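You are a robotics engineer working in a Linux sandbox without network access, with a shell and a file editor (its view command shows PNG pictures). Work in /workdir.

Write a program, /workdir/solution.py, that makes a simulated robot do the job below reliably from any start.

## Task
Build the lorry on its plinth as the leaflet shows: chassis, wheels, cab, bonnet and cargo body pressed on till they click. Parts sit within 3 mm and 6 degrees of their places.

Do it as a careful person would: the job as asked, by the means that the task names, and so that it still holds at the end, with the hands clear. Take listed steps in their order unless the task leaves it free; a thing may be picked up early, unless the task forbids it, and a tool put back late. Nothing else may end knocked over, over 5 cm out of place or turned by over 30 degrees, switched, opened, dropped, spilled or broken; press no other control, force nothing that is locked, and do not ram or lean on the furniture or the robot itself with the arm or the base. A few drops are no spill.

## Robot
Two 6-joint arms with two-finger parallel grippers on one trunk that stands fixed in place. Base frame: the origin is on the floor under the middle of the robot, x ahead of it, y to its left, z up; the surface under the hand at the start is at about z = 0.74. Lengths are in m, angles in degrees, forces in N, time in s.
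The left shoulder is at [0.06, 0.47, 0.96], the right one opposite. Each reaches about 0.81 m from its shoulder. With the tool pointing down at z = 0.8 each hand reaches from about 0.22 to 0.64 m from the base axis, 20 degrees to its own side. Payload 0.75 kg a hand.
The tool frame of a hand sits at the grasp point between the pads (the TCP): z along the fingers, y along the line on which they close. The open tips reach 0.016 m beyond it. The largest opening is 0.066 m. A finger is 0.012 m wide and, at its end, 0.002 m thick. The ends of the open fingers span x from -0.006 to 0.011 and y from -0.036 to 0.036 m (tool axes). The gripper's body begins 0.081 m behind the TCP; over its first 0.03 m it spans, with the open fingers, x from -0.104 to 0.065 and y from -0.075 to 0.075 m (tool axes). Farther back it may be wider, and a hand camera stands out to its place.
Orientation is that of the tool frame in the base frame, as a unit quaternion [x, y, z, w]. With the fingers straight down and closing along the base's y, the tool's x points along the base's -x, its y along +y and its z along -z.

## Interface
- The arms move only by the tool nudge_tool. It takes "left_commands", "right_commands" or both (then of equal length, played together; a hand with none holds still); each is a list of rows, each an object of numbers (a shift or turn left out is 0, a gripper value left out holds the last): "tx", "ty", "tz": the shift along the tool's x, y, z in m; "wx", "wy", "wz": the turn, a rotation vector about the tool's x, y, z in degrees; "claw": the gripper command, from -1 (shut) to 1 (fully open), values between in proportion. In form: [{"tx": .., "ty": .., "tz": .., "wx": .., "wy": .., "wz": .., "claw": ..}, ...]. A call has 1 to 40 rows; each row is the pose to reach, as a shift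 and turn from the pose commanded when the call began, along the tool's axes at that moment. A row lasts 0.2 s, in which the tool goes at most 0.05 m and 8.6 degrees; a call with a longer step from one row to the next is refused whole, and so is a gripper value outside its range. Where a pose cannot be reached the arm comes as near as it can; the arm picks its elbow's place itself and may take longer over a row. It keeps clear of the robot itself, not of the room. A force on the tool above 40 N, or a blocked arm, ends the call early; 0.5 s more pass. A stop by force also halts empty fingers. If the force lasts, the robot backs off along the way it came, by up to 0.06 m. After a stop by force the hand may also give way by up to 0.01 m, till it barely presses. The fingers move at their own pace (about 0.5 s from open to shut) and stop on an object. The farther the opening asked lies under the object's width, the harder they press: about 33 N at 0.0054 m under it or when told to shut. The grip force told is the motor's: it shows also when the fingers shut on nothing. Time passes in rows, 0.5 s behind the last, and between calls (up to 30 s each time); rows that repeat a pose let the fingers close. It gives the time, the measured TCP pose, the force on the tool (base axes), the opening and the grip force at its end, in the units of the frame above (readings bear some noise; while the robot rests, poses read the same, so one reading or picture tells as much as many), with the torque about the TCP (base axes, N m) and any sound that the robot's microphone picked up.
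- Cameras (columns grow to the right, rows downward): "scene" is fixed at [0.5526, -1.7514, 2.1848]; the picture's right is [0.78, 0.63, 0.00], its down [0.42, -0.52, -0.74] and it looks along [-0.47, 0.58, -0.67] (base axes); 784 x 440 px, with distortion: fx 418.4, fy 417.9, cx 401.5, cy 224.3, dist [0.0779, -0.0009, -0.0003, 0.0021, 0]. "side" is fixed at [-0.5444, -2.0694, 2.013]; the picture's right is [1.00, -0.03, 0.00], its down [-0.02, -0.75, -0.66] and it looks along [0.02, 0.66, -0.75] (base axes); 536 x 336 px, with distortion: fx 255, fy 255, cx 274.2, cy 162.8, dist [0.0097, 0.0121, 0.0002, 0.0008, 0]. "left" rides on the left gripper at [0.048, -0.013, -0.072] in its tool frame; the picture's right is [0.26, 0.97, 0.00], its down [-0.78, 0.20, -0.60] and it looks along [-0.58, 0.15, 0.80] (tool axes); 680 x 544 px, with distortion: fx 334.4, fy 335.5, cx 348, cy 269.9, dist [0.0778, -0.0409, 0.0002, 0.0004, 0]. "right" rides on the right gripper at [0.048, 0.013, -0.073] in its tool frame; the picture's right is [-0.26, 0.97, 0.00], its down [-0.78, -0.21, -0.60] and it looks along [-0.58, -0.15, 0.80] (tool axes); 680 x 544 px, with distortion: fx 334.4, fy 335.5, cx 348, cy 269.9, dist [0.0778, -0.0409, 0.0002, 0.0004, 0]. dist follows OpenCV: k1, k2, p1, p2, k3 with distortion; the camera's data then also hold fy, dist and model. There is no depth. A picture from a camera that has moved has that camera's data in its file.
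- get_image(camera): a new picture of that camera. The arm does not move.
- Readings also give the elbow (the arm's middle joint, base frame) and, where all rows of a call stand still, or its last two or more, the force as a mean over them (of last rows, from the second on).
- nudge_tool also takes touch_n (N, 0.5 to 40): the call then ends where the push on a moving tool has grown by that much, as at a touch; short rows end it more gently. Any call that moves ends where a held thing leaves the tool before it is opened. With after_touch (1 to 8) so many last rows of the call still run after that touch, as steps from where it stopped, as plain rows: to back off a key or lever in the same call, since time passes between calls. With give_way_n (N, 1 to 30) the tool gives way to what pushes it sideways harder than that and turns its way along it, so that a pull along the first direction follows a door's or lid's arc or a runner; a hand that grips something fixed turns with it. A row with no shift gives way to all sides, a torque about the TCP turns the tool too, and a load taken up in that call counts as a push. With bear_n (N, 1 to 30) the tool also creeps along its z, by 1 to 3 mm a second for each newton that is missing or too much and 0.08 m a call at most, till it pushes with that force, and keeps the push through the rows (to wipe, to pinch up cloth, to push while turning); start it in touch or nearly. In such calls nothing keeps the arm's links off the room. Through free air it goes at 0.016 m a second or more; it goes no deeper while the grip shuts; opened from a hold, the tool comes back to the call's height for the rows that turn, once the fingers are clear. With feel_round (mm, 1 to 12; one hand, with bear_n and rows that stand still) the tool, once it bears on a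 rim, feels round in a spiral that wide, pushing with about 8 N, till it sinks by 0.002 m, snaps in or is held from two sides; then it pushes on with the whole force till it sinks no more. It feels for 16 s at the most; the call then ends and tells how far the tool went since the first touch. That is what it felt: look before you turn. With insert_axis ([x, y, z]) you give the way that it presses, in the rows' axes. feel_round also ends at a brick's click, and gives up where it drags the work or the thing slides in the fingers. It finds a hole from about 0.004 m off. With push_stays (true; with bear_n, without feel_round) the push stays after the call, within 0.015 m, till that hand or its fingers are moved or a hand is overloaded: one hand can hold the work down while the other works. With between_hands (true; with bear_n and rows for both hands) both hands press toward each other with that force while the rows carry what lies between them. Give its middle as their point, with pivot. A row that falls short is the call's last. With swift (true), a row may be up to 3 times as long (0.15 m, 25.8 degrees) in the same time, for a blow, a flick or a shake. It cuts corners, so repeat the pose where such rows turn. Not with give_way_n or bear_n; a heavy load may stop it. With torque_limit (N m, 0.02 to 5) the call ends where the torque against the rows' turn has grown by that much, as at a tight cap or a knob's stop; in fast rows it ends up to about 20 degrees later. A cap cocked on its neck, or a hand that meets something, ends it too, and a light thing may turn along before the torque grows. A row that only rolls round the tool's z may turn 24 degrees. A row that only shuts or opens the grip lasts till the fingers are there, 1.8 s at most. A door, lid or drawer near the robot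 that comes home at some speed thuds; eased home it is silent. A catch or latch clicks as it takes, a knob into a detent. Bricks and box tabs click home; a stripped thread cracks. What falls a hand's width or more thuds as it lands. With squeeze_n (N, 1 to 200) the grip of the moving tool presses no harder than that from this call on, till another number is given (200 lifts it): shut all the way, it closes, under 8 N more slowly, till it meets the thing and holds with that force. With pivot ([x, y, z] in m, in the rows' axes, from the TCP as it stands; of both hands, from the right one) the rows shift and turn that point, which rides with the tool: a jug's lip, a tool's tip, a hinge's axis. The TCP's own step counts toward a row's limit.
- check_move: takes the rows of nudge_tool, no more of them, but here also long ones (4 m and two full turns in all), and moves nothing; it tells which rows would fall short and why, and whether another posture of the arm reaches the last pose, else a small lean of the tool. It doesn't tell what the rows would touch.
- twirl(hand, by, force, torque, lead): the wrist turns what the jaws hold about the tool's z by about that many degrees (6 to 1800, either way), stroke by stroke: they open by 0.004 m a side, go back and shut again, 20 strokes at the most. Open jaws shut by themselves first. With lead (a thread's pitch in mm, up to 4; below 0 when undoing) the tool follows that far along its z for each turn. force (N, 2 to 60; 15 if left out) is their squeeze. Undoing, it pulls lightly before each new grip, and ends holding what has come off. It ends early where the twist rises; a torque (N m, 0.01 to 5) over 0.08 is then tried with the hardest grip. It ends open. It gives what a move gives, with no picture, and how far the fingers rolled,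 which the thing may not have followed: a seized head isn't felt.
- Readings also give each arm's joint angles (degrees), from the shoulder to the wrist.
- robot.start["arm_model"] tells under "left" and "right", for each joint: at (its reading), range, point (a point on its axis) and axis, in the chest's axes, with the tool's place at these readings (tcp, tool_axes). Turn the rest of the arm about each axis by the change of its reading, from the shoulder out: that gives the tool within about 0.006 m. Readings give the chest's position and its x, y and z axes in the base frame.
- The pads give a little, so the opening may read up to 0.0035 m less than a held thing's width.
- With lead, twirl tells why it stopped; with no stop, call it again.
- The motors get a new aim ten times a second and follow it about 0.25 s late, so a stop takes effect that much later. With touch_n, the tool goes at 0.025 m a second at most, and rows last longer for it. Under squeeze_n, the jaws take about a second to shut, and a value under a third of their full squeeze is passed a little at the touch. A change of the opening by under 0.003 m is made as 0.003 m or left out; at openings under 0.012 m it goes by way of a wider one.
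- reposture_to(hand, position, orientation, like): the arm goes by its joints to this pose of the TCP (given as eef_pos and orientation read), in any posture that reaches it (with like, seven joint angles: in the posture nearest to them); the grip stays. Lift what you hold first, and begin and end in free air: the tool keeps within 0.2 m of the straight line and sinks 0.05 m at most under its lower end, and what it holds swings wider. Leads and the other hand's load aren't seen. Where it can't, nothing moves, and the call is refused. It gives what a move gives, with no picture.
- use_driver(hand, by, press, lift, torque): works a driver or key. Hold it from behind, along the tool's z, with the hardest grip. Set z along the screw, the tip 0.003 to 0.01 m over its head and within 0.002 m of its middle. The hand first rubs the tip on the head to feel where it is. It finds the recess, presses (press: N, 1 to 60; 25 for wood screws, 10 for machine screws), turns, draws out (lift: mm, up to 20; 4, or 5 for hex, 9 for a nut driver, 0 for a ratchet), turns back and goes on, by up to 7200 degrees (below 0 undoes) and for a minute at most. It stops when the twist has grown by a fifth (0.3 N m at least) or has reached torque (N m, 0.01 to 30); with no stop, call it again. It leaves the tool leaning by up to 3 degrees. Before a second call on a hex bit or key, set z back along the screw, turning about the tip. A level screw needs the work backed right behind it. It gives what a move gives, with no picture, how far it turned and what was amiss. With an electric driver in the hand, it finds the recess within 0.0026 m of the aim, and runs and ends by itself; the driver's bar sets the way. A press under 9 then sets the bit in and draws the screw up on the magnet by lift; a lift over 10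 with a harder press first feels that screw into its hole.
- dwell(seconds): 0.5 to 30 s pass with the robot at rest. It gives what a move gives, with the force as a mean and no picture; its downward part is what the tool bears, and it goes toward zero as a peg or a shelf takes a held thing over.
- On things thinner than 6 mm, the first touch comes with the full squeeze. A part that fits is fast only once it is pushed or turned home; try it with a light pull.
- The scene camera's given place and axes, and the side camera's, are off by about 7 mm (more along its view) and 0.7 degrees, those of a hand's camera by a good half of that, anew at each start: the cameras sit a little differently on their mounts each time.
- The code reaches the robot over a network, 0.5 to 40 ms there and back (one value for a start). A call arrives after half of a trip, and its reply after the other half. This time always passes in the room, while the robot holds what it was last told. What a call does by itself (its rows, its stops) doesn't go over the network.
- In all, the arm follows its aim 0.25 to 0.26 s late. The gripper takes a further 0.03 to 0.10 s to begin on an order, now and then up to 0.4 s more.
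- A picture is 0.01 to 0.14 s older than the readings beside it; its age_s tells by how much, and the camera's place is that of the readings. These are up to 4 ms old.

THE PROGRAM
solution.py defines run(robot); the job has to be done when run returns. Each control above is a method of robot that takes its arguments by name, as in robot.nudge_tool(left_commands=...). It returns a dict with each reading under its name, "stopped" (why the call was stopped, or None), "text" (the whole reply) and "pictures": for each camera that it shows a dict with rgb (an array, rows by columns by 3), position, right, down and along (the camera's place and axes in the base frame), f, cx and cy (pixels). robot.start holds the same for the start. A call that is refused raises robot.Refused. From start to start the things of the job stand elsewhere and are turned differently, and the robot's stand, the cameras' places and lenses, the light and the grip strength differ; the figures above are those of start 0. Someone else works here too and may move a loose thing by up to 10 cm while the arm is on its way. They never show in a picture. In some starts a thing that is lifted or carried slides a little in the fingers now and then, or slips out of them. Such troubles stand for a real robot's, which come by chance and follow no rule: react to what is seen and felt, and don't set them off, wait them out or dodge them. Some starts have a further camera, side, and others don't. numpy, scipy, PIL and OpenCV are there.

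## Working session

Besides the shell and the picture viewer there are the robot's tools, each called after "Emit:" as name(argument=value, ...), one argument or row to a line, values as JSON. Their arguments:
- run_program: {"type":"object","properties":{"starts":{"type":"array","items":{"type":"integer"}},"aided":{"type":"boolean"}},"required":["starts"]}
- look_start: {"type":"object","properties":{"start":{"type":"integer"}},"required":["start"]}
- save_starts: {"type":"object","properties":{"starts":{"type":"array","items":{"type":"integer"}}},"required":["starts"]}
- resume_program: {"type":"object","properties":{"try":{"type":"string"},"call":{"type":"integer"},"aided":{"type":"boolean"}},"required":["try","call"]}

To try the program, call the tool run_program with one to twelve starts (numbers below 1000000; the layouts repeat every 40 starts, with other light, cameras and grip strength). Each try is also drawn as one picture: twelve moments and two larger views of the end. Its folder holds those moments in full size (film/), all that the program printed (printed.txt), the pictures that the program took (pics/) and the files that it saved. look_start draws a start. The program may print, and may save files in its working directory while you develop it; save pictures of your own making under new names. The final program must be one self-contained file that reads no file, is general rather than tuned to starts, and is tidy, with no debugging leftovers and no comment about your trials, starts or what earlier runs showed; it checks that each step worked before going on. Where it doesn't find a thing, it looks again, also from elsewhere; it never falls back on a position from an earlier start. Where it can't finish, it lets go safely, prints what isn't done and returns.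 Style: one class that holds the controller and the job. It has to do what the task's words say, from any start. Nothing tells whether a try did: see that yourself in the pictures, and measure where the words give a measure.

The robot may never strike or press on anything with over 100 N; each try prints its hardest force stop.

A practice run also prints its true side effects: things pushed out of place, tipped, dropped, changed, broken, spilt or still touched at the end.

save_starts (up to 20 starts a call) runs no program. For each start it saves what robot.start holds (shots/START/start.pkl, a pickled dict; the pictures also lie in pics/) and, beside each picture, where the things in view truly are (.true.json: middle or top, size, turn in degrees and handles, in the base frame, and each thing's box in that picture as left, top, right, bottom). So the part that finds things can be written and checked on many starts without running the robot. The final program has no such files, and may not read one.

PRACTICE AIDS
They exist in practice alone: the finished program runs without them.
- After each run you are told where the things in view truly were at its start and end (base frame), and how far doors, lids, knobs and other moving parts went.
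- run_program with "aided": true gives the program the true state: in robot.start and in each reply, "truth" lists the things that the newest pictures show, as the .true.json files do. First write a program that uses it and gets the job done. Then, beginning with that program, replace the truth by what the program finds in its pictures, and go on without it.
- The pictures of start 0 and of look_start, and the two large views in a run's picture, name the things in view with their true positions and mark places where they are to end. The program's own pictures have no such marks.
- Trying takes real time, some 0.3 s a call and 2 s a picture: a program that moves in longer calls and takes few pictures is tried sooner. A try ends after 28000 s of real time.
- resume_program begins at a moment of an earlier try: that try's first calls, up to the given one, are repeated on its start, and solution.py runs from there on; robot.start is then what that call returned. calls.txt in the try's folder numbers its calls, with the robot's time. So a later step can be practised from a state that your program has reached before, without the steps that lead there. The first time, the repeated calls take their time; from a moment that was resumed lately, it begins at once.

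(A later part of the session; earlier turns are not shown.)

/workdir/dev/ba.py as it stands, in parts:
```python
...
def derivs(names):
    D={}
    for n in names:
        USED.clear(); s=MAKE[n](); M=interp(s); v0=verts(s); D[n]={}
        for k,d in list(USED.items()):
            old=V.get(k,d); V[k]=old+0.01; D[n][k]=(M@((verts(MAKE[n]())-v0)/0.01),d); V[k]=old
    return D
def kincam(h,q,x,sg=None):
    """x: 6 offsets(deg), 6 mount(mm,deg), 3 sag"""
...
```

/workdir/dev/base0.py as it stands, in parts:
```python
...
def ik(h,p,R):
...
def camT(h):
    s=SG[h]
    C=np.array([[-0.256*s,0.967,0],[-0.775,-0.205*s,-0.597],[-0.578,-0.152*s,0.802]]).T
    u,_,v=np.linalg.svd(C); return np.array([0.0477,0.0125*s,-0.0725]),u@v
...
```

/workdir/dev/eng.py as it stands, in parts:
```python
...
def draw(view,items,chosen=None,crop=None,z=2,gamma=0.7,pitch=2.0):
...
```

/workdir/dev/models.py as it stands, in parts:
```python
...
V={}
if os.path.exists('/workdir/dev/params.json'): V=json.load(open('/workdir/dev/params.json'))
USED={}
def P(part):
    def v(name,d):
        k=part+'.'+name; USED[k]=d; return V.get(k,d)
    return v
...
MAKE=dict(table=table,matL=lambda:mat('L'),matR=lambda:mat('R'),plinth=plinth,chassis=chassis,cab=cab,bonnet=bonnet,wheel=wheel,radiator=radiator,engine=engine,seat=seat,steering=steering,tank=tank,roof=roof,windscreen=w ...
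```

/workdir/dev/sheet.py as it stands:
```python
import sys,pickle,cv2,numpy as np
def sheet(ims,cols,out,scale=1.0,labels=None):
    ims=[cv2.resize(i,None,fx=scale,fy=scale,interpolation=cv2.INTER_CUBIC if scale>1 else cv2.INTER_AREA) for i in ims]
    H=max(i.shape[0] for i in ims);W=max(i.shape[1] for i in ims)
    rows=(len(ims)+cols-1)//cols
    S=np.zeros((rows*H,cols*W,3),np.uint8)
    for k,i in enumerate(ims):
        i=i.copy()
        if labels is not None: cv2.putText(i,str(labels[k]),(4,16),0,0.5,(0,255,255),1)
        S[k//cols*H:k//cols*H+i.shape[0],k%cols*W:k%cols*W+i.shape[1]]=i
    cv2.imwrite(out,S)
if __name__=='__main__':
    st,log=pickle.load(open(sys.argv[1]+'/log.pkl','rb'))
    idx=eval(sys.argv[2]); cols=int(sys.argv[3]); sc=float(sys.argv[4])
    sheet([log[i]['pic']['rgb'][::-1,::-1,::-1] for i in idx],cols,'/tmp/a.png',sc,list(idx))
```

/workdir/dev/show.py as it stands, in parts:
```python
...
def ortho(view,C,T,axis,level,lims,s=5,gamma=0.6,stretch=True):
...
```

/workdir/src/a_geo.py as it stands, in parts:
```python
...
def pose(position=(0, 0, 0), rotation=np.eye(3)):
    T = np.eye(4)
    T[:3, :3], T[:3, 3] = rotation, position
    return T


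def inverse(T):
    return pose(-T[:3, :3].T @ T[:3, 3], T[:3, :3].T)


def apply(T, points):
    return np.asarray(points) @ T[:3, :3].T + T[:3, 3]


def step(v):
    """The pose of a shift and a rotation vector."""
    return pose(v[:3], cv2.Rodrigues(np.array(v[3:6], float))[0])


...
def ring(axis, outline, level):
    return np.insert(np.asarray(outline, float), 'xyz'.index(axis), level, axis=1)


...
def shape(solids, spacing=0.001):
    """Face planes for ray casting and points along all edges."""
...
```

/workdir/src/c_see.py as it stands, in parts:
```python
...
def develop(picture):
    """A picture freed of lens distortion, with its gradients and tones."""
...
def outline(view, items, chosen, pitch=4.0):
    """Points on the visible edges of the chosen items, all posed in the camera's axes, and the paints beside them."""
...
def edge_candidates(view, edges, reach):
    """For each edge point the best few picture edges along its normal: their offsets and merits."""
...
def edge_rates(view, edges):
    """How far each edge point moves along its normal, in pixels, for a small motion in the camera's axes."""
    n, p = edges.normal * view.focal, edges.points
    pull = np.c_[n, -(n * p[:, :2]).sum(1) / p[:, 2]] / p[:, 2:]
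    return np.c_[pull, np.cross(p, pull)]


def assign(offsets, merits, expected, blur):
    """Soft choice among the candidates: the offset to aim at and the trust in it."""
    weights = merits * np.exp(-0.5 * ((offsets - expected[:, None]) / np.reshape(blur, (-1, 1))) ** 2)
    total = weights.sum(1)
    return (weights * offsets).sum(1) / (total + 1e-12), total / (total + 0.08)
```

Emit:
run_program(
  starts=[5],
)

```text
start 5: the program ran to its end; ended at 101 s after 85 calls; force stops 0; side effects: none; picture: runs/008_start5/film.png
truly, at the start (base frame, m): slate plinth middle [0.4, 0.106, 0.768], turned -94.0 degrees; lorry engine middle [0.267, 0.415, 0.765], turned 78.0 degrees; lorry radiator middle [0.383, 0.549, 0.762], turned 7.0 degrees; lorry seat middle [0.477, 0.524, 0.77], turned -55.0 degrees; lorry seat middle [0.459, 0.432, 0.77], turned -45.0 degrees; steering column middle [0.458, 0.373, 0.767], turned -90.0 degrees; lorry windscreen middle [0.549, -0.204, 0.767], turned -88.0 degrees; cab roof middle [0.522, -0.083, 0.756], turned -88.0 degrees; lorry fuel tank middle [0.532, 0.493, 0.763], turned -90.0 degrees; oil drum middle [0.452, -0.076, 0.769], turned -115.0 degrees; oil drum middle [0.266, -0.22, 0.769], turned 68.0 degrees; tailgate middle [0.507, -0.206, 0.761], turned -88.0 degrees; lorry chassis middle [0.408, 0.267, 0.764], turned -90.0 degrees; lorry cab middle [0.528, 0.385, 0.787], turned -90.0 degrees; lorry bonnet middle [0.377, 0.401, 0.773], turned -90.0 degrees; cargo body middle [0.284, -0.067, 0.772], turned -2.0 degrees
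truly, at the end (base frame, m): slate plinth middle [0.382, 0.109, 0.768], turned -94.0 degrees; lorry engine middle [0.267, 0.415, 0.765], turned 78.0 degrees; lorry radiator middle [0.383, 0.549, 0.762], turned 7.0 degrees; lorry seat middle [0.477, 0.524, 0.77], turned -55.0 degrees; lorry seat middle [0.459, 0.432, 0.77], turned -45.0 degrees; steering column middle [0.458, 0.373, 0.767], turned -90.0 degrees; lorry windscreen middle [0.549, -0.204, 0.767], turned -88.0 degrees; cab roof middle [0.522, -0.083, 0.756], turned -88.0 degrees; lorry fuel tank middle [0.532, 0.493, 0.763], turned -90.0 degrees; oil drum middle [0.452, -0.076, 0.769], turned -115.0 degrees; oil drum middle [0.266, -0.22, 0.769], turned 68.0 degrees; tailgate middle [0.507, -0.206, 0.761], turned -88.0 degrees; lorry chassis middle [0.408, 0.267, 0.764], turned -90.0 degrees; lorry cab middle [0.528, 0.385, 0.787], turned -90.0 degrees; lorry bonnet middle [0.377, 0.401, 0.773], turned -90.0 degrees; cargo body middle [0.284, -0.067, 0.772], turned -2.0 degrees
641]
left joints allow a turn about the tool's z of: [220.0, -120.0]
chest position: [0.0001, -0.0001, 0.9601]
chest axes: [[1.0, 0.0, -0.0002], [0.0, 1.0, 0.0001], [0.0002, -0.0001, 1.0]]
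left [51.4 34.8 93.7  3.3 51.5 52. ] [-1.6  1.2 -1.3 -1.1 -0.1 -0.2]
[15.4, -4.1, 3.7] 0.0196 33.1
time: 96.8
left_eef_pos: [0.353, 0.1145, 0.7817]
left_orientation: [-0.03, 0.999, -0.012, -0.01]
left_force: [15.4, -4.1, 3.7]
left_mean force: [15.52, -4.27, 4.11]
left_ft_torque: [0.26, -0.11, 0.07]
left_gripper_width: 0.0196
left_grip_force: 33.1
left_joint angles: [49.8, 36.0, 0.0, 92.4, 2.2, 51.4, 51.8]
left_elbow: [0.205, 0.2991, 1.1682]
right_eef_pos: [0.331, -0.2989, 0.992]
right_orientation: [0.001, 1.0, -0.009, -0.011]
right_force: [0.2, 1.4, -0.2]
right_mean force: [1.62, 0.92, -0.01]
right_ft_torque: [-0.03, 0.02, 0.0]
right_gripper_width: 0.0661
right_grip_force: 0.1
right_joint angles: [32.3, -4.6, 0.0, 108.6, -0.1, 77.7, 32.4]
right_elbow: [0.0899, -0.451, 1.2641]
left joints allow a turn about the tool's z of: [220.0, -120.0]
chest position: [0.0001, 0.0, 0.9601]
chest axes: [[1.0, 0.0, -0.0002], [0.0, 1.0, 0.0001], [0.0002, -0.0001, 1.0]]
STOP stopped in row 3 (left hand): the held thing left the tool; the commanded pose is now the measured one
left [52.9 33.5 96.2  3.3 50.3 53.5] [-0.2  1.2 -0.5  0.   0.2 -0.3]
[1.4, -1.9, 0.8] 0.0 25.2
time: 98.0
left_eef_pos: [0.3226, 0.1108, 0.7784]
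left_orientation: [-0.024, 0.999, -0.007, -0.022]
left_force: [1.4, -1.9, 0.8]
left_mean force: [7.15, -1.97, 2.44]
left_ft_torque: [0.01, -0.01, 0.02]
left_gripper_width: 0.0
left_grip_force: 25.2
left_joint angles: [52.7, 34.7, 0.0, 95.7, 3.3, 50.5, 53.2]
left_elbow: [0.1929, 0.2949, 1.1732]
right_eef_pos: [0.331, -0.299, 0.9921]
right_orientation: [0.001, 1.0, -0.009, -0.011]
right_force: [2.0, 0.6, -0.1]
right_mean force: [1.74, 0.87, -0.13]
right_ft_torque: [0.02, 0.06, 0.01]
right_gripper_width: 0.0661
right_grip_force: 0.1
right_joint angles: [32.3, -4.6, 0.0, 108.6, -0.1, 77.7, 32.4]
right_elbow: [0.0899, -0.451, 1.2641]
left joints allow a turn about the tool's z of: [220.0, -120.0]
chest position: [-0.0001, 0.0, 0.9601]
chest axes: [[1.0, 0.0, 0.0], [0.0, 1.0, 0.0], [0.0, 0.0, 1.0]]
stopped in row 3 (left hand): the held thing left the tool; the commanded pose is now the measured one
left cmd [0.3223 0.1084 0.8857] err mm [ -1.7   3.9 -19.7] rot [ 2.04  1.83 -0.19] F [-0.7, 0.4, -2.6] q [52.6, 26.1, 0.0, 91.3, 3.1, 65.4, 53.7] None []
real 107.59374833106995 101.3
```

```bash
cd /workdir
grep -v -E "^(right_|chest|left_(eef|ori|ft|grip|elb|mean|force|joint)|left joints|time)" runs/008_start5/printed.txt | cut -c1-330 | head -90; cat /tmp/ba.txt | cut -c1-420 | head -34
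```

```text
left [33.4 12.2 96.7  0.5 72.6 33.4] [-0.1  0.2  0.3 -0.1 -0.3 -0.3]
left [33.9 12.7 97.2  1.  73.1 33.9] [ 0.1  0.3 -0.1 -0.2 -0.2  0.1]
left [34.4 13.2 97.7  1.5 73.6 34.4] [-0.1  0.3 -0.3  0.1 -0.1 -0.4]
left [34.9 13.7 98.2  2.  74.1 34.9] [-0.   0.2 -0.2 -0.1 -0.2  0.1]
left [35.4 14.2 98.7  2.5 74.6 35.4] [-0.1  0.4 -0.5 -0.1 -0.  -0.2]
left [34.9 13.7 98.2  2.  74.1 34.9] [0.3 0.9 0.  0.2 0.2 0.3]
left [34.4 13.2 97.7  1.5 73.6 34.4] [0.2 1.4 0.5 0.  0.2 0.2]
left [33.9 12.7 97.2  1.  73.1 33.9] [0.2 1.9 0.6 0.  0.4 0.5]
left [33.4 12.2 96.7  0.5 72.6 33.4] [0.3 2.4 0.4 0.1 0.6 0.2]
left [32.9 11.7 96.2  0.  72.1 32.9] [0.2 2.1 0.7 0.1 0.2 0.1]
left [32.4 11.2 95.7 -0.5 71.6 32.4] [0.2 2.2 0.5 0.1 0.4 0.3]
left [31.9 10.7 95.2 -1.  71.1 31.9] [ 0.1  2.2  0.5  0.1  0.3 -0.1]
left [31.4 10.2 94.7 -1.5 70.6 31.4] [-0.   2.2  0.7  0.3  0.3 -0.1]
left [31.5 10.3 94.8 -1.4 70.7 31.5] [-0.1  2.   0.5  0.2 -0.  -0.2]
left [31.7 10.5 95.  -1.2 70.9 31.7] [-0.1  1.8  0.3 -0.1 -0.2 -0.2]
left [31.9 10.7 95.2 -1.  71.1 31.9] [-0.2  1.6  0.1  0.  -0.3 -0.4]
left [32.1 10.9 95.4 -0.8 71.3 32.1] [-0.2  1.3  0.  -0.1 -0.3 -0.4]
left [32.3 11.1 95.6 -0.6 71.5 32.3] [-0.1  1.1 -0.2 -0.2 -0.1  0.1]
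left [32.5 11.3 95.8 -0.4 71.7 32.5] [-0.2  0.9  0.   0.1 -0.3  0.1]
left [32.7 11.5 96.  -0.2 71.9 32.7] [-0.1  0.7 -0.2 -0.1 -0.1 -0.2]
left [32.9 11.7 96.2  0.  72.1 32.9] [-0.2  0.5 -0.2  0.1 -0.1 -0.3]
left [33.1 11.9 96.4  0.2 72.3 33.1] [-0.   0.3 -0.3 -0.1 -0.  -0.1]
left [33.3 12.1 96.6  0.4 72.5 33.3] [-0.1  0.4 -0.3  0.  -0.  -0.3]
left [33.4 12.2 96.7  0.5 72.6 33.4] [-0.1  0.3 -0.1 -0.1 -0.1 -0.3]
left [33.5 12.3 96.8  0.6 72.7 33.5] [-0.   0.2 -0.1 -0.2 -0.2 -0.3]
real 26.356778383255005 31.3
0.3 0.25 every row is in reach
0.3 0.0 every row is in reach
0.25 0.25 every row is in reach
0.25 0.0 every row is in reach
0.2 0.25 left hand would fall short: row 5 (row 5: the arm would meet the robot's body; short by 0.023 m and 0.0 degrees; no clear posture reaches the last pose from here; it does with the tool turned by [-11.0, 11.0, 0.0] degrees about the base axes)
0.2 0.0 left hand would fall short: row 5 (row 5: the arm would meet the robot's body; short by 0.025 m and 0.0 degrees; no clear posture reaches the last pose from here; it does with the tool turned by [-11.0, 11.0, 0.0] degrees about the base axes)
0.15 0.25 left hand would fall short: row 3, 4, 5 (row 3: the arm would meet the robot's body; short by 0.005 m and 0.0 degrees; no clear posture reaches the last pose from here)
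0.15 0.0 left hand would fall short: row 3, 4, 5 (row 3: the arm would meet the robot's body; short by 0.005 m and 0.0 degrees; no clear posture reaches the last pose from here)
left [ 58.3  15.7  73.3 -23.3 119.5 -95.8] [-0.2  0.6  0.2  0.4 -0.2  0.2]
left [ 26.4  11.3  91.4  41.7 116.3  76.7] [ 0.3  2.1 -0.3 -0.2  0.1 -0.2]
(np.float64(84.09899884937424), array([0.36267191, 0.15599726, 1.08831611]), array([[-0.2439553 ,  0.92740789, -0.28354969],
       [ 0.6846541 , -0.04237167, -0.72763549],
       [-0.68682936, -0.37164399, -0.62461682]]), array([ 25.15059066,   7.59842132,  89.36653912,  51.77758113,  82.64993385, -64.64283543]))
left [ 25.2   7.6  89.4  51.8  82.6 -64.6] [ 0.   2.2  0.4 -0.3  0.4  0.1]
right [ 56.3  41.2  42.4   0.   96.4 -33.7] [-0.   0.1  1.6  0.  -0.7  0.1]
right [56.3 41.2 42.4  0.  96.4 11.3] [-0.   0.9 -0.  -0.1  0.4 -0.2]
right [56.3 41.2 42.4  0.  96.4 56.3] [-0.   0.9 -0.1 -0.1  0.4 -0.1]
right [ 56.3  41.2  42.4   0.   96.4 101.3] [-0.   1.  -0.5  0.   0.6 -0.2]
right [ 56.3  41.2  42.4   0.   96.4 146.3] [-0.   1.  -0.4  0.   0.6 -0.3]
right [  56.3   41.2   42.4    0.    96.4 -123.7] [-0.   1.1  0.4  0.  -0.1  0.1]
right [ 56.3  41.2  42.4   0.   96.4 -78.7] [-0.   1.1  0.5 -0.1 -0.2 -0.2]
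right [ 56.3  41.2  42.4   0.   96.4 -33.7] [ 0.1  1.1  0.7 -0.1 -0.3  0.1]
right [56.3 41.2 42.4  0.  96.4 56.3] [ 0.1  1.1  0.6 -0.1 -0.1 -0.3]
right [56.3 41.2 42.4  0.  96.4 56.3] [ 0.1  1.1  0.6  0.1 -0.1 -0. ]
0.0161
right [56.3 41.2 42.4  0.  96.4 56.3] [ 0.1  1.1  0.5  0.1 -0.1 -0. ]
0.0329
right [56.3 41.2 42.4  0.  96.4 56.3] [ 0.1  1.1  0.5  0.  -0.1 -0. ]
0.049
right [56.3 41.2 42.4  0.  96.4 56.3] [ 0.1  1.1  0.5  0.  -0.1 -0. ]
0.0661
right [ 32.2  -6.4 108.9   0.   77.5  32.2] [ 0.2  2.1 -0.6 -0.1  0.3  0.2]
left [48.5 27.5 82.5  3.3 70.  49.1] [-0.1  0.6  0.4  0.1  0.4 -0.2]
[-2.4, 3.5, -0.1] 0.0661 0.0
left [48.5 33.4 87.   3.3 59.6 49.1] [ 0.   0.4 -0.3  0.1  0.3  0. ]
[-0.2, -1.2, 1.2] 0.0661 0.1
left [48.5 37.7 88.2  3.3 54.2 49.1] [ 0.1  0.5 -0.5  0.2  0.3 -0.4]
[0.6, -1.4, 2.0] 0.0661 0.1
left [48.5 37.7 88.2  3.3 54.2 49.1] [-0.1  0.5 -0.1  0.   0.3 -0.2]
[-0.3, 0.7, 8.1] 0.0192 33.2
left [49.4 36.7 90.1  3.3 53.2 50. ] [-0.9  1.1 -1.3 -0.4  0.3 -0.6]
[8.3, -3.3, 8.1] 0.0192 32.8
left [50.4 35.7 91.9  3.3 52.3 51. ] [-1.4  1.3 -1.5 -0.8 -0.  -0.2]
[14.0, -5.1, 4.0] 0.0192 33.4
left [51.4 34.8 93.7  3.3 51.5 52. ] [-1.6  1.2 -1.3 -1.1 -0.1 -0.2]
[15.4, -4.1, 3.7] 0.0196 33.1
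STOP stopped in row 3 (left hand): the held thing left the tool; the commanded pose is now the measured one
left [52.9 33.5 96.2  3.3 50.3 53.5] [-0.2  1.2 -0.5  0.   0.2 -0.3]
[1.4, -1.9, 0.8] 0.0 25.2
stopped in row 3 (left hand): the held thing left the tool; the commanded pose is now the measured one
left cmd [0.3223 0.1084 0.8857] err mm [ -1.7   3.9 -19.7] rot [ 2.04  1.83 -0.19] F [-0.7, 0.4, -2.6] q [52.6, 26.1, 0.0, 91.3, 3.1, 65.4, 53.7] None []
real 107.59374833106995 101.3
left [ 1.35 -0.1   0.32 -3.26 -0.22  0.79 -1.73  1.27  1.8  -0.09 -0.12 -0.09
  0.17 -0.44  0.17 -0.05] mad [0.53 0.52 0.4  0.11 0.13 0.08]
right [ 1.12 -0.34  0.29 -2.46 -0.8  -3.53 -0.25 -0.63 -3.34  0.29  0.22  0.08
  0.15  0.09 -0.1  -0.02] mad [0.57 0.28 0.3  0.09 0.09 0.05]
reach 10 score 0.704
left [ 1.33 -0.13  0.43 -3.28 -0.21  0.77 -1.7   1.3   1.58 -0.1  -0.12 -0.08
  0.23 -0.6   0.18 -0.05] mad [0.53 0.6  0.43 0.1  0.14 0.1 ]
right [ 1.11 -0.39  0.33 -2.49 -0.77 -3.53 -0.23 -0.84 -3.21  0.27  0.21  0.07
  0.16  0.07 -0.08  0.05] mad [0.65 0.4  0.38 0.07 0.1  0.06]
reach 6 score 0.688
left [ 1.33 -0.13  0.43 -3.29 -0.21  0.78 -1.7   1.32  1.57 -0.09 -0.12 -0.09
  0.23 -0.59  0.18 -0.06] mad [0.58 0.53 0.41 0.11 0.14 0.09]
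right [ 1.1  -0.36  0.32 -2.49 -0.8  -3.55 -0.27 -0.8  -3.31  0.27  0.22  0.07
  0.13  0.13 -0.13  0.03] mad [0.65 0.47 0.39 0.08 0.11 0.05]
reach 4 score 0.656
bonnet w=23.4 x0=-28.3 x1=35.3 zr=44.1 c=6.3 fz=22.2 f0=-23.0 f1=19.1 W=52.1 wi=16.9 z0=5.7 fa=12.2 fx=35.2 fb=7.1 ly=40.0 lz=27.7 lr=5.2 lx=-21.9 lr2=5.0
cab dash=43.9 back=72.0 floor=8.9 d1=-20.9 b0=26.6 si=43.1 s0=-27.7 s1=-23.3 sw=42.3 ww=22.0 w0=50.1 w1=64.1 so=46.1 door=35.9 p0=18.3 p1=38.1 px=23.6 py=40.1 pr=2.4 kx=11.8 k0=14.8 kr=1.5 kh=17.8 k1=26.7 tx=-11.8 ty=-20.9 tr=2.4 th=18.5 h0=-18.6 hr0=3.4 h1=17.0 hr1=2.5
cargo floor=15.8 h=40.1 wo=50.0 wi=46.4 fx=-56.1 fw=50.0 bx=47.5 by=20.0 gy=42.2 dx=-35.0 dy=21.9 dr=3.7 dh=26.1 sx=19.9 sr=3.4 sh=29.2 z0=12.3 g0=49.2 g1=51.9 g2=56.7 g3=60.0
chassis top=23.9 w=19.9 x0=-139.0 bot=14.4 bx=-138.4 bw=43.7 bz0=14.8 bz1=22.7 a0=-98.1 a1=87.4 aw=29.7 ae=44.3 at=3.5 h0=-33.0 hr0=5.2 h1=42.0 hr1=3.7 az=7.6 ab=7.0 ac=3.0 ar=3.0 p0=-130.3 py=12.0 rm=2.8 p1=-106.2 rb=3.3 p2=-82.1 rs=2.3 p3=-47.9 p4=-11.9 p5=13.1 ty=12.0 p6=62.1 rc=3.2 p7=122.3 rd=2.3
cradle in=9.8 out=13.6 h=25.4 hx=20.9
drum r=14.6 h=43.1
engine h=24.1 z0=8.9 bx=21.8 by=12.8 r0=-20.1 r1=7.8 rw=9.1 rh=30.3 ax=15.8 ar=5.6
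holder in=3.0 out=8.6 hy=30.0 h=16.7
matL hx=165.1 hy=165.1 r=8.0 cy=128.2 c0=-118.1 c1=-28.0
matR hx=165.1 hy=165.1 r=8.2 cy=-128.2 h0=98.3 h1=140.3 hy0=-18.0 c0=-118.1 c1=-27.9
plinth h=11.6 x0=-34.8 r0=4.8 x1=40.6 r1=3.4 rf=10.7 hf=16.3 rf2=8.0 r=7.9 top=48.1
radiator h=44.3 c=6.0 d=6.2 t=6.1 gw=18.0 g0=6.6 g1=37.3 cr=2.9 ch=46.8
roof a=8.2 b=11.6 c=13.6 y=42.3 y2=15.1 l0=-28.2 l1=-22.2 ld=13.0 lw=2.9
seat z0=9.7 x0=5.1 bx=12.0 by=12.7 c2=1.9 w=12.2 z1=15.3 c=2.1
steering rb=7.5 hb=3.3 r=4.6 hc=35.2 R0=7.8 R1=11.7 z=36.9 z1=37.3
tailgate y0=27.9 y1=38.2 z0=17.4 z1=23.4
tank z0=9.4 c=3.7 z1=31.0 w=9.9 bx=8.6 by=18.9 s0=15.5 s1=18.6
wheel w=9.2 rim=15.3 rz=-1.0 hub=5.5 hz=2.0 hr=4.0 R=25.9 r2=23.0
windscreen y0=1.7 y1=37.9 z0=15.0 z1=35.1
```

```bash
cd /workdir && python3 -c "
import sys; sys.path.insert(0,'dev')
import pickle,cv2,numpy as np
from sheet import sheet
st,log=pickle.load(open('runs/008_start5/log.pkl','rb'))
print([(i,l['tag']) for i,l in enumerate(log)])
g=lambda im:((im/255.)**0.6*255).astype('u1')
sheet([g(l['pic']['rgb'][...,::-1]) for l in log[:12]],4,'/tmp/a.png',0.7,list(range(len(log))))
"
```

```text
[(0, 'plat'), (1, 'plat'), (2, 'grip'), (3, 'grip'), (4, 'grip'), (5, 'grip'), (6, 'grip'), (7, 'grip'), (8, 'grip'), (9, 'shut'), (10, 'shut'), (11, 'own'), (12, 'own'), (13, 'own'), (14, 'own'), (15, 'own'), (16, 'post'), (17, 'post'), (18, 'post'), (19, 'post'), (20, 'post')]
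```

View /tmp/a.png

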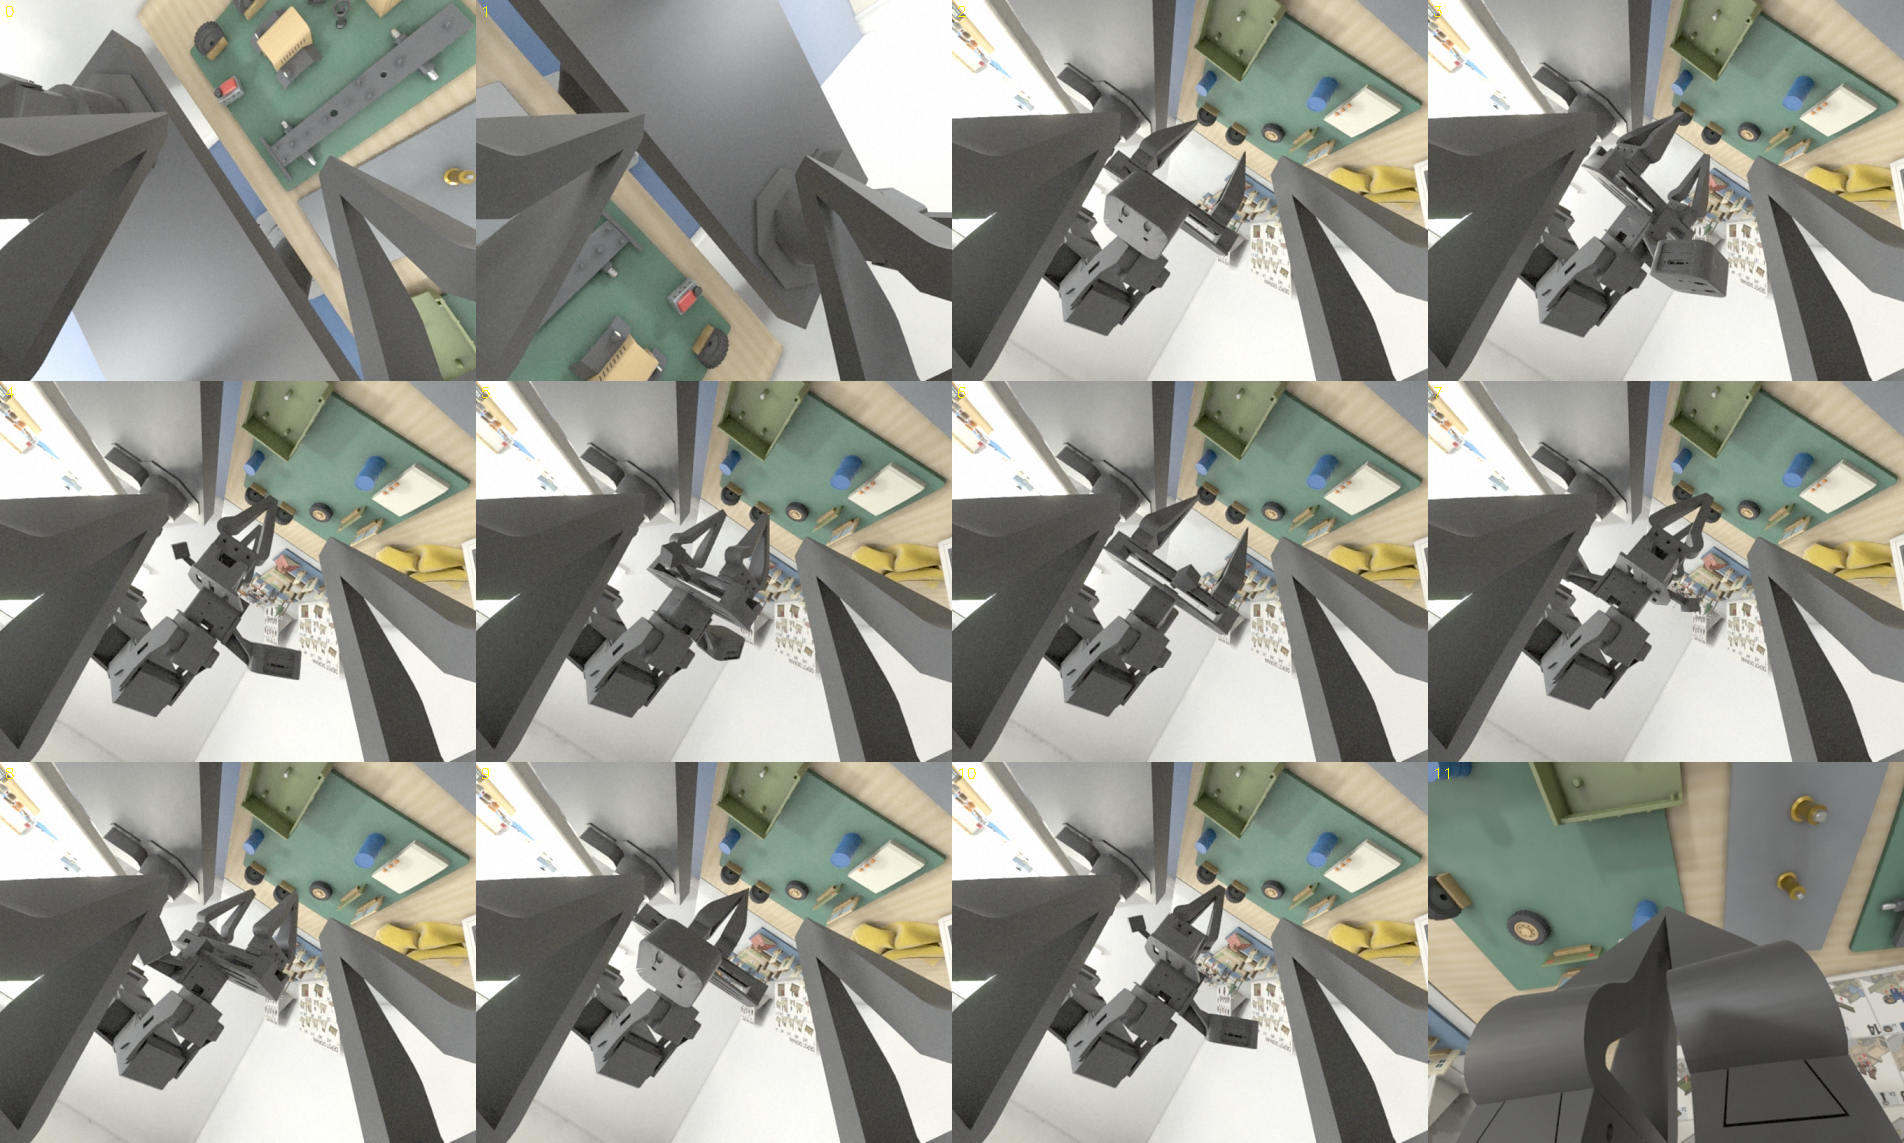

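```bash
cd /workdir && cat > dev/grip0.py <<'E'
from show import *
from ba import kincam
import base0
st8,log8=pickle.load(open('runs/008_start5/log.pkl','rb'))
XK=dict(left=np.array([1.33,-0.13,0.43,-3.29,-0.21,0.78,-1.7,1.32,1.57,-0.09,-0.12,-0.09,0.23,-0.59,0.18,-0.06]),right=np.array([1.1,-0.36,0.32,-2.49,-0.8,-3.55,-0.27,-0.8,-3.31,0.27,0.22,0.07,0.13,0.13,-0.13,0.03]))
def qh(l,h): return base0.ik(h,l['read'][h+'_eef_pos'],Rotation.from_quat(l['read'][h+'_orientation']).as_matrix())
def camw(l,h): return kincam(h,qh(l,h),XK[h])
def toolw(l,h):
    x=XK[h].copy(); x[6:12]=0; c,C=base0.camT(h); return kincam(h,qh(l,h),x)@inverse(pose(c,C))
if __name__=='__main__':
    ims=[]
    for i in range(2,11):
        print(i,apply(inverse(toolw(log8[i],'right')),camw(log8[i],'left')[:3,3]).round(3))
    for i,ax in ((4,'y'),(7,'y'),(6,'x')):
        ims.append(ortho(develop(log8[i]['pic']),camw(log8[i],'left'),toolw(log8[i],'right'),ax,0,((-110,90),(-230,25)),s=3,gamma=0.5))
    sheet(ims,3,'/tmp/a.png',1)
    g=lambda im:((im/255.)**0.6*255).astype('u1')
    sheet([g(l['pic']['rgb'][...,::-1]) for l in log8[12:20]],4,'/tmp/b.png',0.6,list(range(12,20)))
E
python3 dev/grip0.py
```

```text
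2 [-0.253 -0.025 -0.125]
3 [-0.195  0.16  -0.126]
4 [-0.025  0.251 -0.127]
5 [ 0.159  0.195 -0.125]
6 [ 0.25   0.026 -0.126]
7 [ 0.024 -0.25  -0.133]
8 [-0.158 -0.195 -0.134]
9 [-0.25  -0.025 -0.136]
10 [-0.027  0.25  -0.136]
```

View /tmp/a.png

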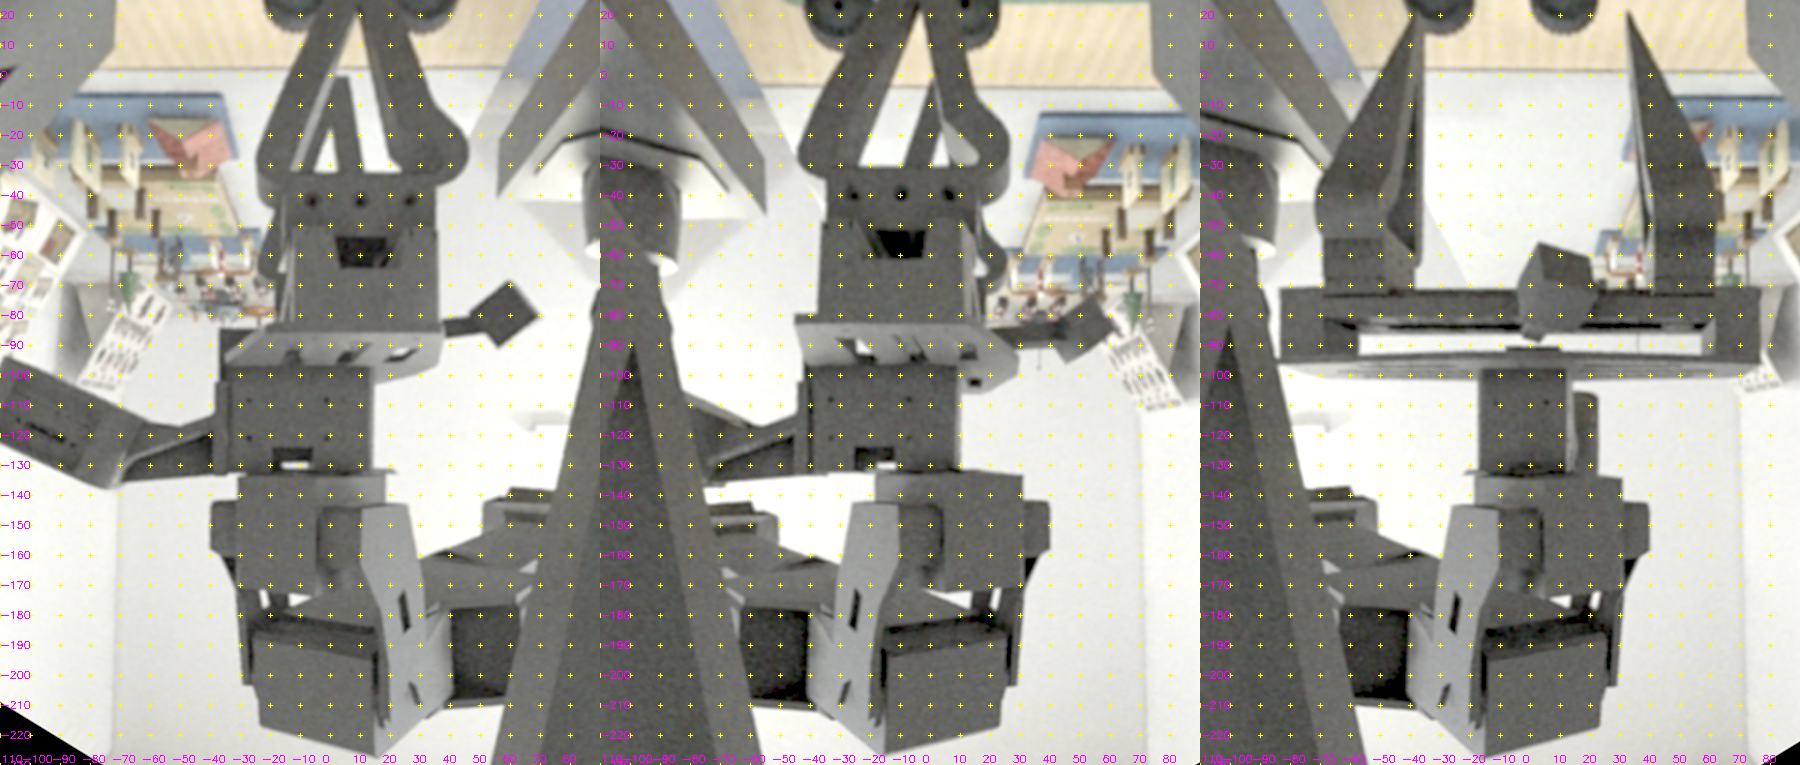

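View /tmp/b.png

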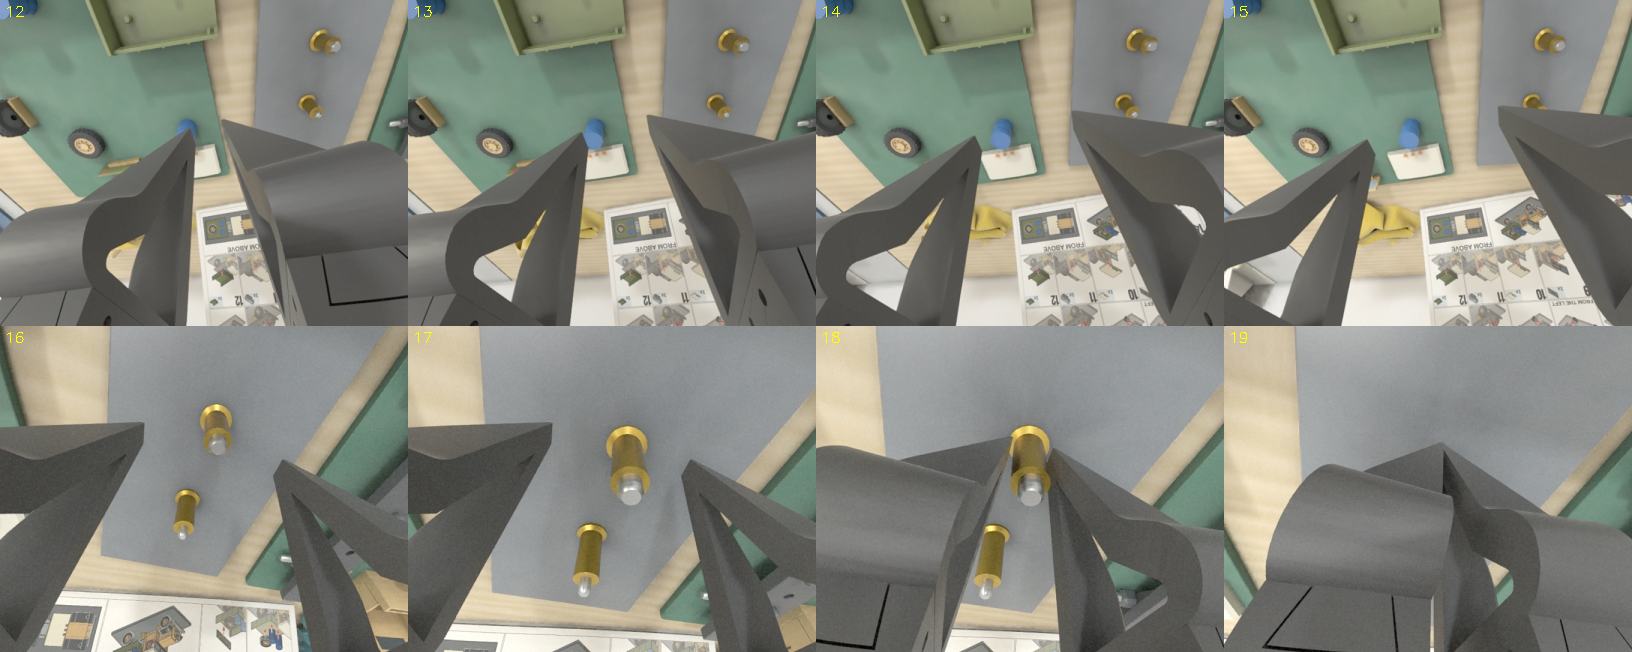

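```bash
cd /workdir && cat > /tmp/o.py <<'E'
import sys; sys.path.insert(0,'/workdir/dev')
from grip0 import *
ims=[]
for i,h in ((15,'right'),(16,'left')):
    l=log8[i]; w=l['read'][h+'_gripper_width']*500
    for s in (1,-1):
        ims.append(ortho(develop(l['pic']),camw(l,h),toolw(l,h),'y',s*w,((-32,40),(-58,22)),s=6.5,gamma=0.6,stretch=False))
sheet(ims,4,'/tmp/a.png',1)
E
python3 /tmp/o.py
```

```text
(no output)
```

View /tmp/a.png

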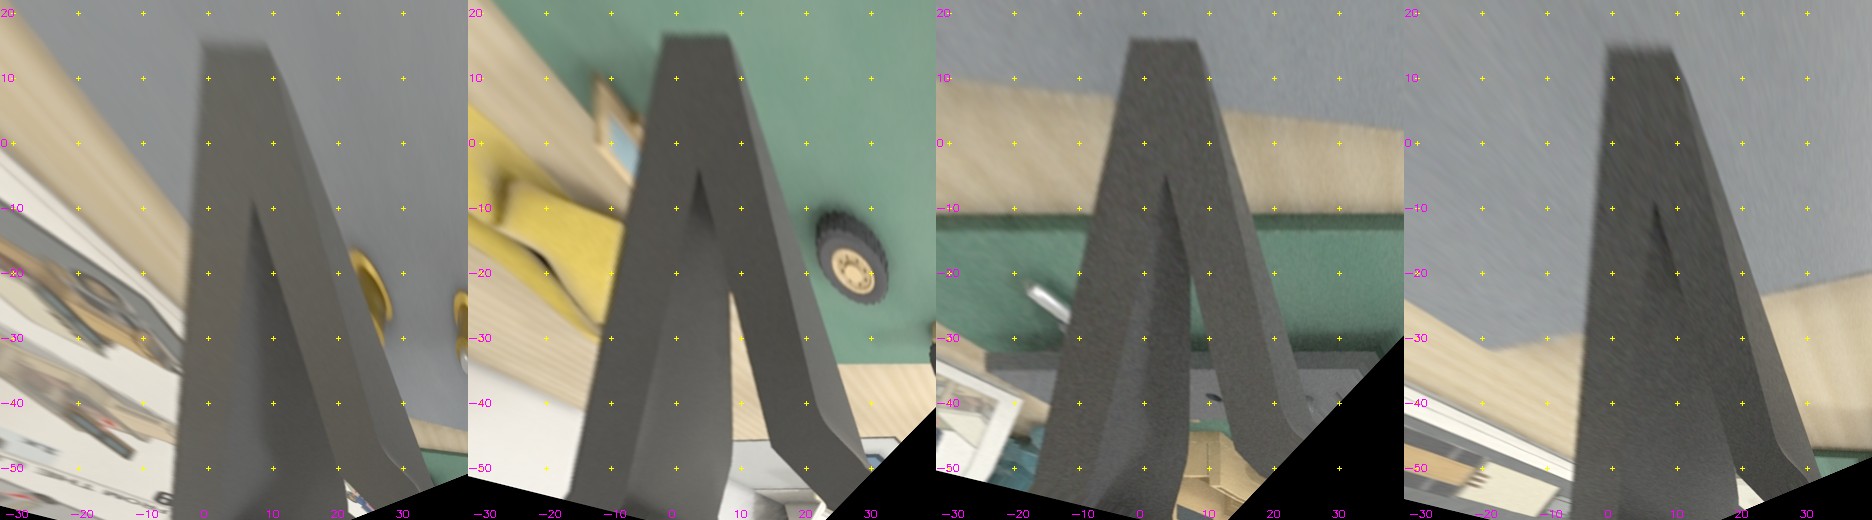

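```bash
cd /workdir && cat >> dev/models.py <<'E'
def section(x,y,z): return ring('z',[(x[0],y[0]),(x[1],y[0]),(x[1],y[1]),(x[0],y[1])],z)
def finger():
    v=P('finger')
    a=section((v('a0',-2.5),v('a1',8.5)),(v('ai',0),v('ao',1.5)),v('tip',16)); b=section((v('b0',-21),v('b1',22)),(v('bi',5.5),v('bo',21)),-32)
    S=[(a,b,'finger')]
    c=section((v('c0',-27),v('c1',31)),(v('ci',7),v('co',26)),-41); d=section((-27,v('d1',31)),(v('di',7.5),v('do',27)),-49); e=section((-24,v('e1',23)),(v('ei',7.5),v('eo',27)),-55); f=section((-24,v('e1',23)),(v('ei',7.5),v('eo',27)),-78)
    return S+[(b,c,'finger'),(c,d,'finger'),(d,e,'finger'),(e,f,'finger')]
MAKE['finger']=finger
E
cat > dev/grip1.py <<'E'
from grip0 import *
from ba import derivs
pics=[(i,'right') for i in range(11,16)]+[(i,'left') for i in (0,1,16,18,19,20)]
views={i:develop(log8[i]['pic']) for i,_ in pics}
M={h:inverse(toolw(log8[0],h))@camw(log8[0],h) for h in XK}; M0=dict(M)
FL=np.diag([1,-1,1,1.])
def items(i,h,F):
    w=log8[i]['read'][h+'_gripper_width']/2
    return [(F,inverse(M[h])@pose((0,w,0))),(F,inverse(M[h])@pose((0,-w,0))@FL)]
for reach,blurs in ((24,(12,8,6)),(16,(7,4,3)),(10,(4,3,2)),(6,(2,1.5)),(5,(1.5,1))):
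    F=shape(finger(),0.0005); D=derivs(['finger'])['finger']; F=shape(finger()); keys=list(D); N=12+len(keys); data=[]
    for i,h in pics:
        its=items(i,h,F); v=views[i]; v.cast=np.array([0.1,0.2,0.02]); e=outline(v,its,[0,1],2); o,m=edge_candidates(v,e,reach); Jc=edge_rates(v,e); J=np.zeros((len(o),N)); s=6*(h=='right'); J[:,s:s+6]=-Jc
        for b in (0,1):
            k=e.item==b
            for j,key in enumerate(keys): J[k,12+j]=((D[key][0][e.index[k]]@its[b][1][:3,:3].T)*Jc[k,:3]).sum(1)
        data.append((J,o,m*(F.solid[e.index]==0)[:,None]+m*0.15*(F.solid[e.index]>0)[:,None]))
    sig=np.r_[[.0003]*3,[.001]*3,[.0003]*3,[.001]*3,[1.0]*len(keys)]; prior=np.r_[gap(M['left'],M0['left']),gap(M['right'],M0['right']),[D[k][1]-V.get(k,D[k][1]) for k in keys]]; d=np.zeros(N)
    for b in blurs:
        for _ in range(3):
            H=np.diag(1/sig**2); g=prior/sig**2
            for J,o,m in data:
                t,w=assign(o,m,J@d,b); w=w/max(b,1.5)**2/8; H+=J.T@(J*w[:,None]); g+=J.T@(w*t)
            d=np.linalg.solve(H,g)
    M['left']=M['left']@step(d[:6]); M['right']=M['right']@step(d[6:12])
    for j,k in enumerate(keys): V[k]=round(V.get(k,D[k][1])+d[12+j],2)
print({k[7:]:float(V[k]) for k in keys}); print([(gap(M0[h],M[h])*([1e3]*3+[57]*3)).round(2) for h in M])
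json.dump(V,open('dev/params.json','w'),indent=0)
F=shape(finger()); sheet([draw(views[i],items(i,h,F),z=1,gamma=0.6,pitch=1) for i,h in pics if i in (11,13,15,16,18,19)],3,'/tmp/a.png',0.9)
E
python3 dev/grip1.py
```

```text
{'a0': -1.4, 'a1': 8.64, 'ai': -0.1, 'ao': 1.89, 'tip': 15.7, 'b0': -19.12, 'b1': 17.91, 'bi': 4.96, 'bo': 23.28, 'c0': -26.12, 'c1': 30.72, 'ci': 7.01, 'co': 26.01, 'd1': 29.22, 'di': 7.22, 'do': 26.93, 'e1': 22.93, 'ei': 7.58, 'eo': 26.55}
[array([ 0.37, -0.16,  0.2 ,  0.02,  0.04, -0.13]), array([-0.37,  0.02, -0.01,  0.  , -0.02,  0.04])]
```

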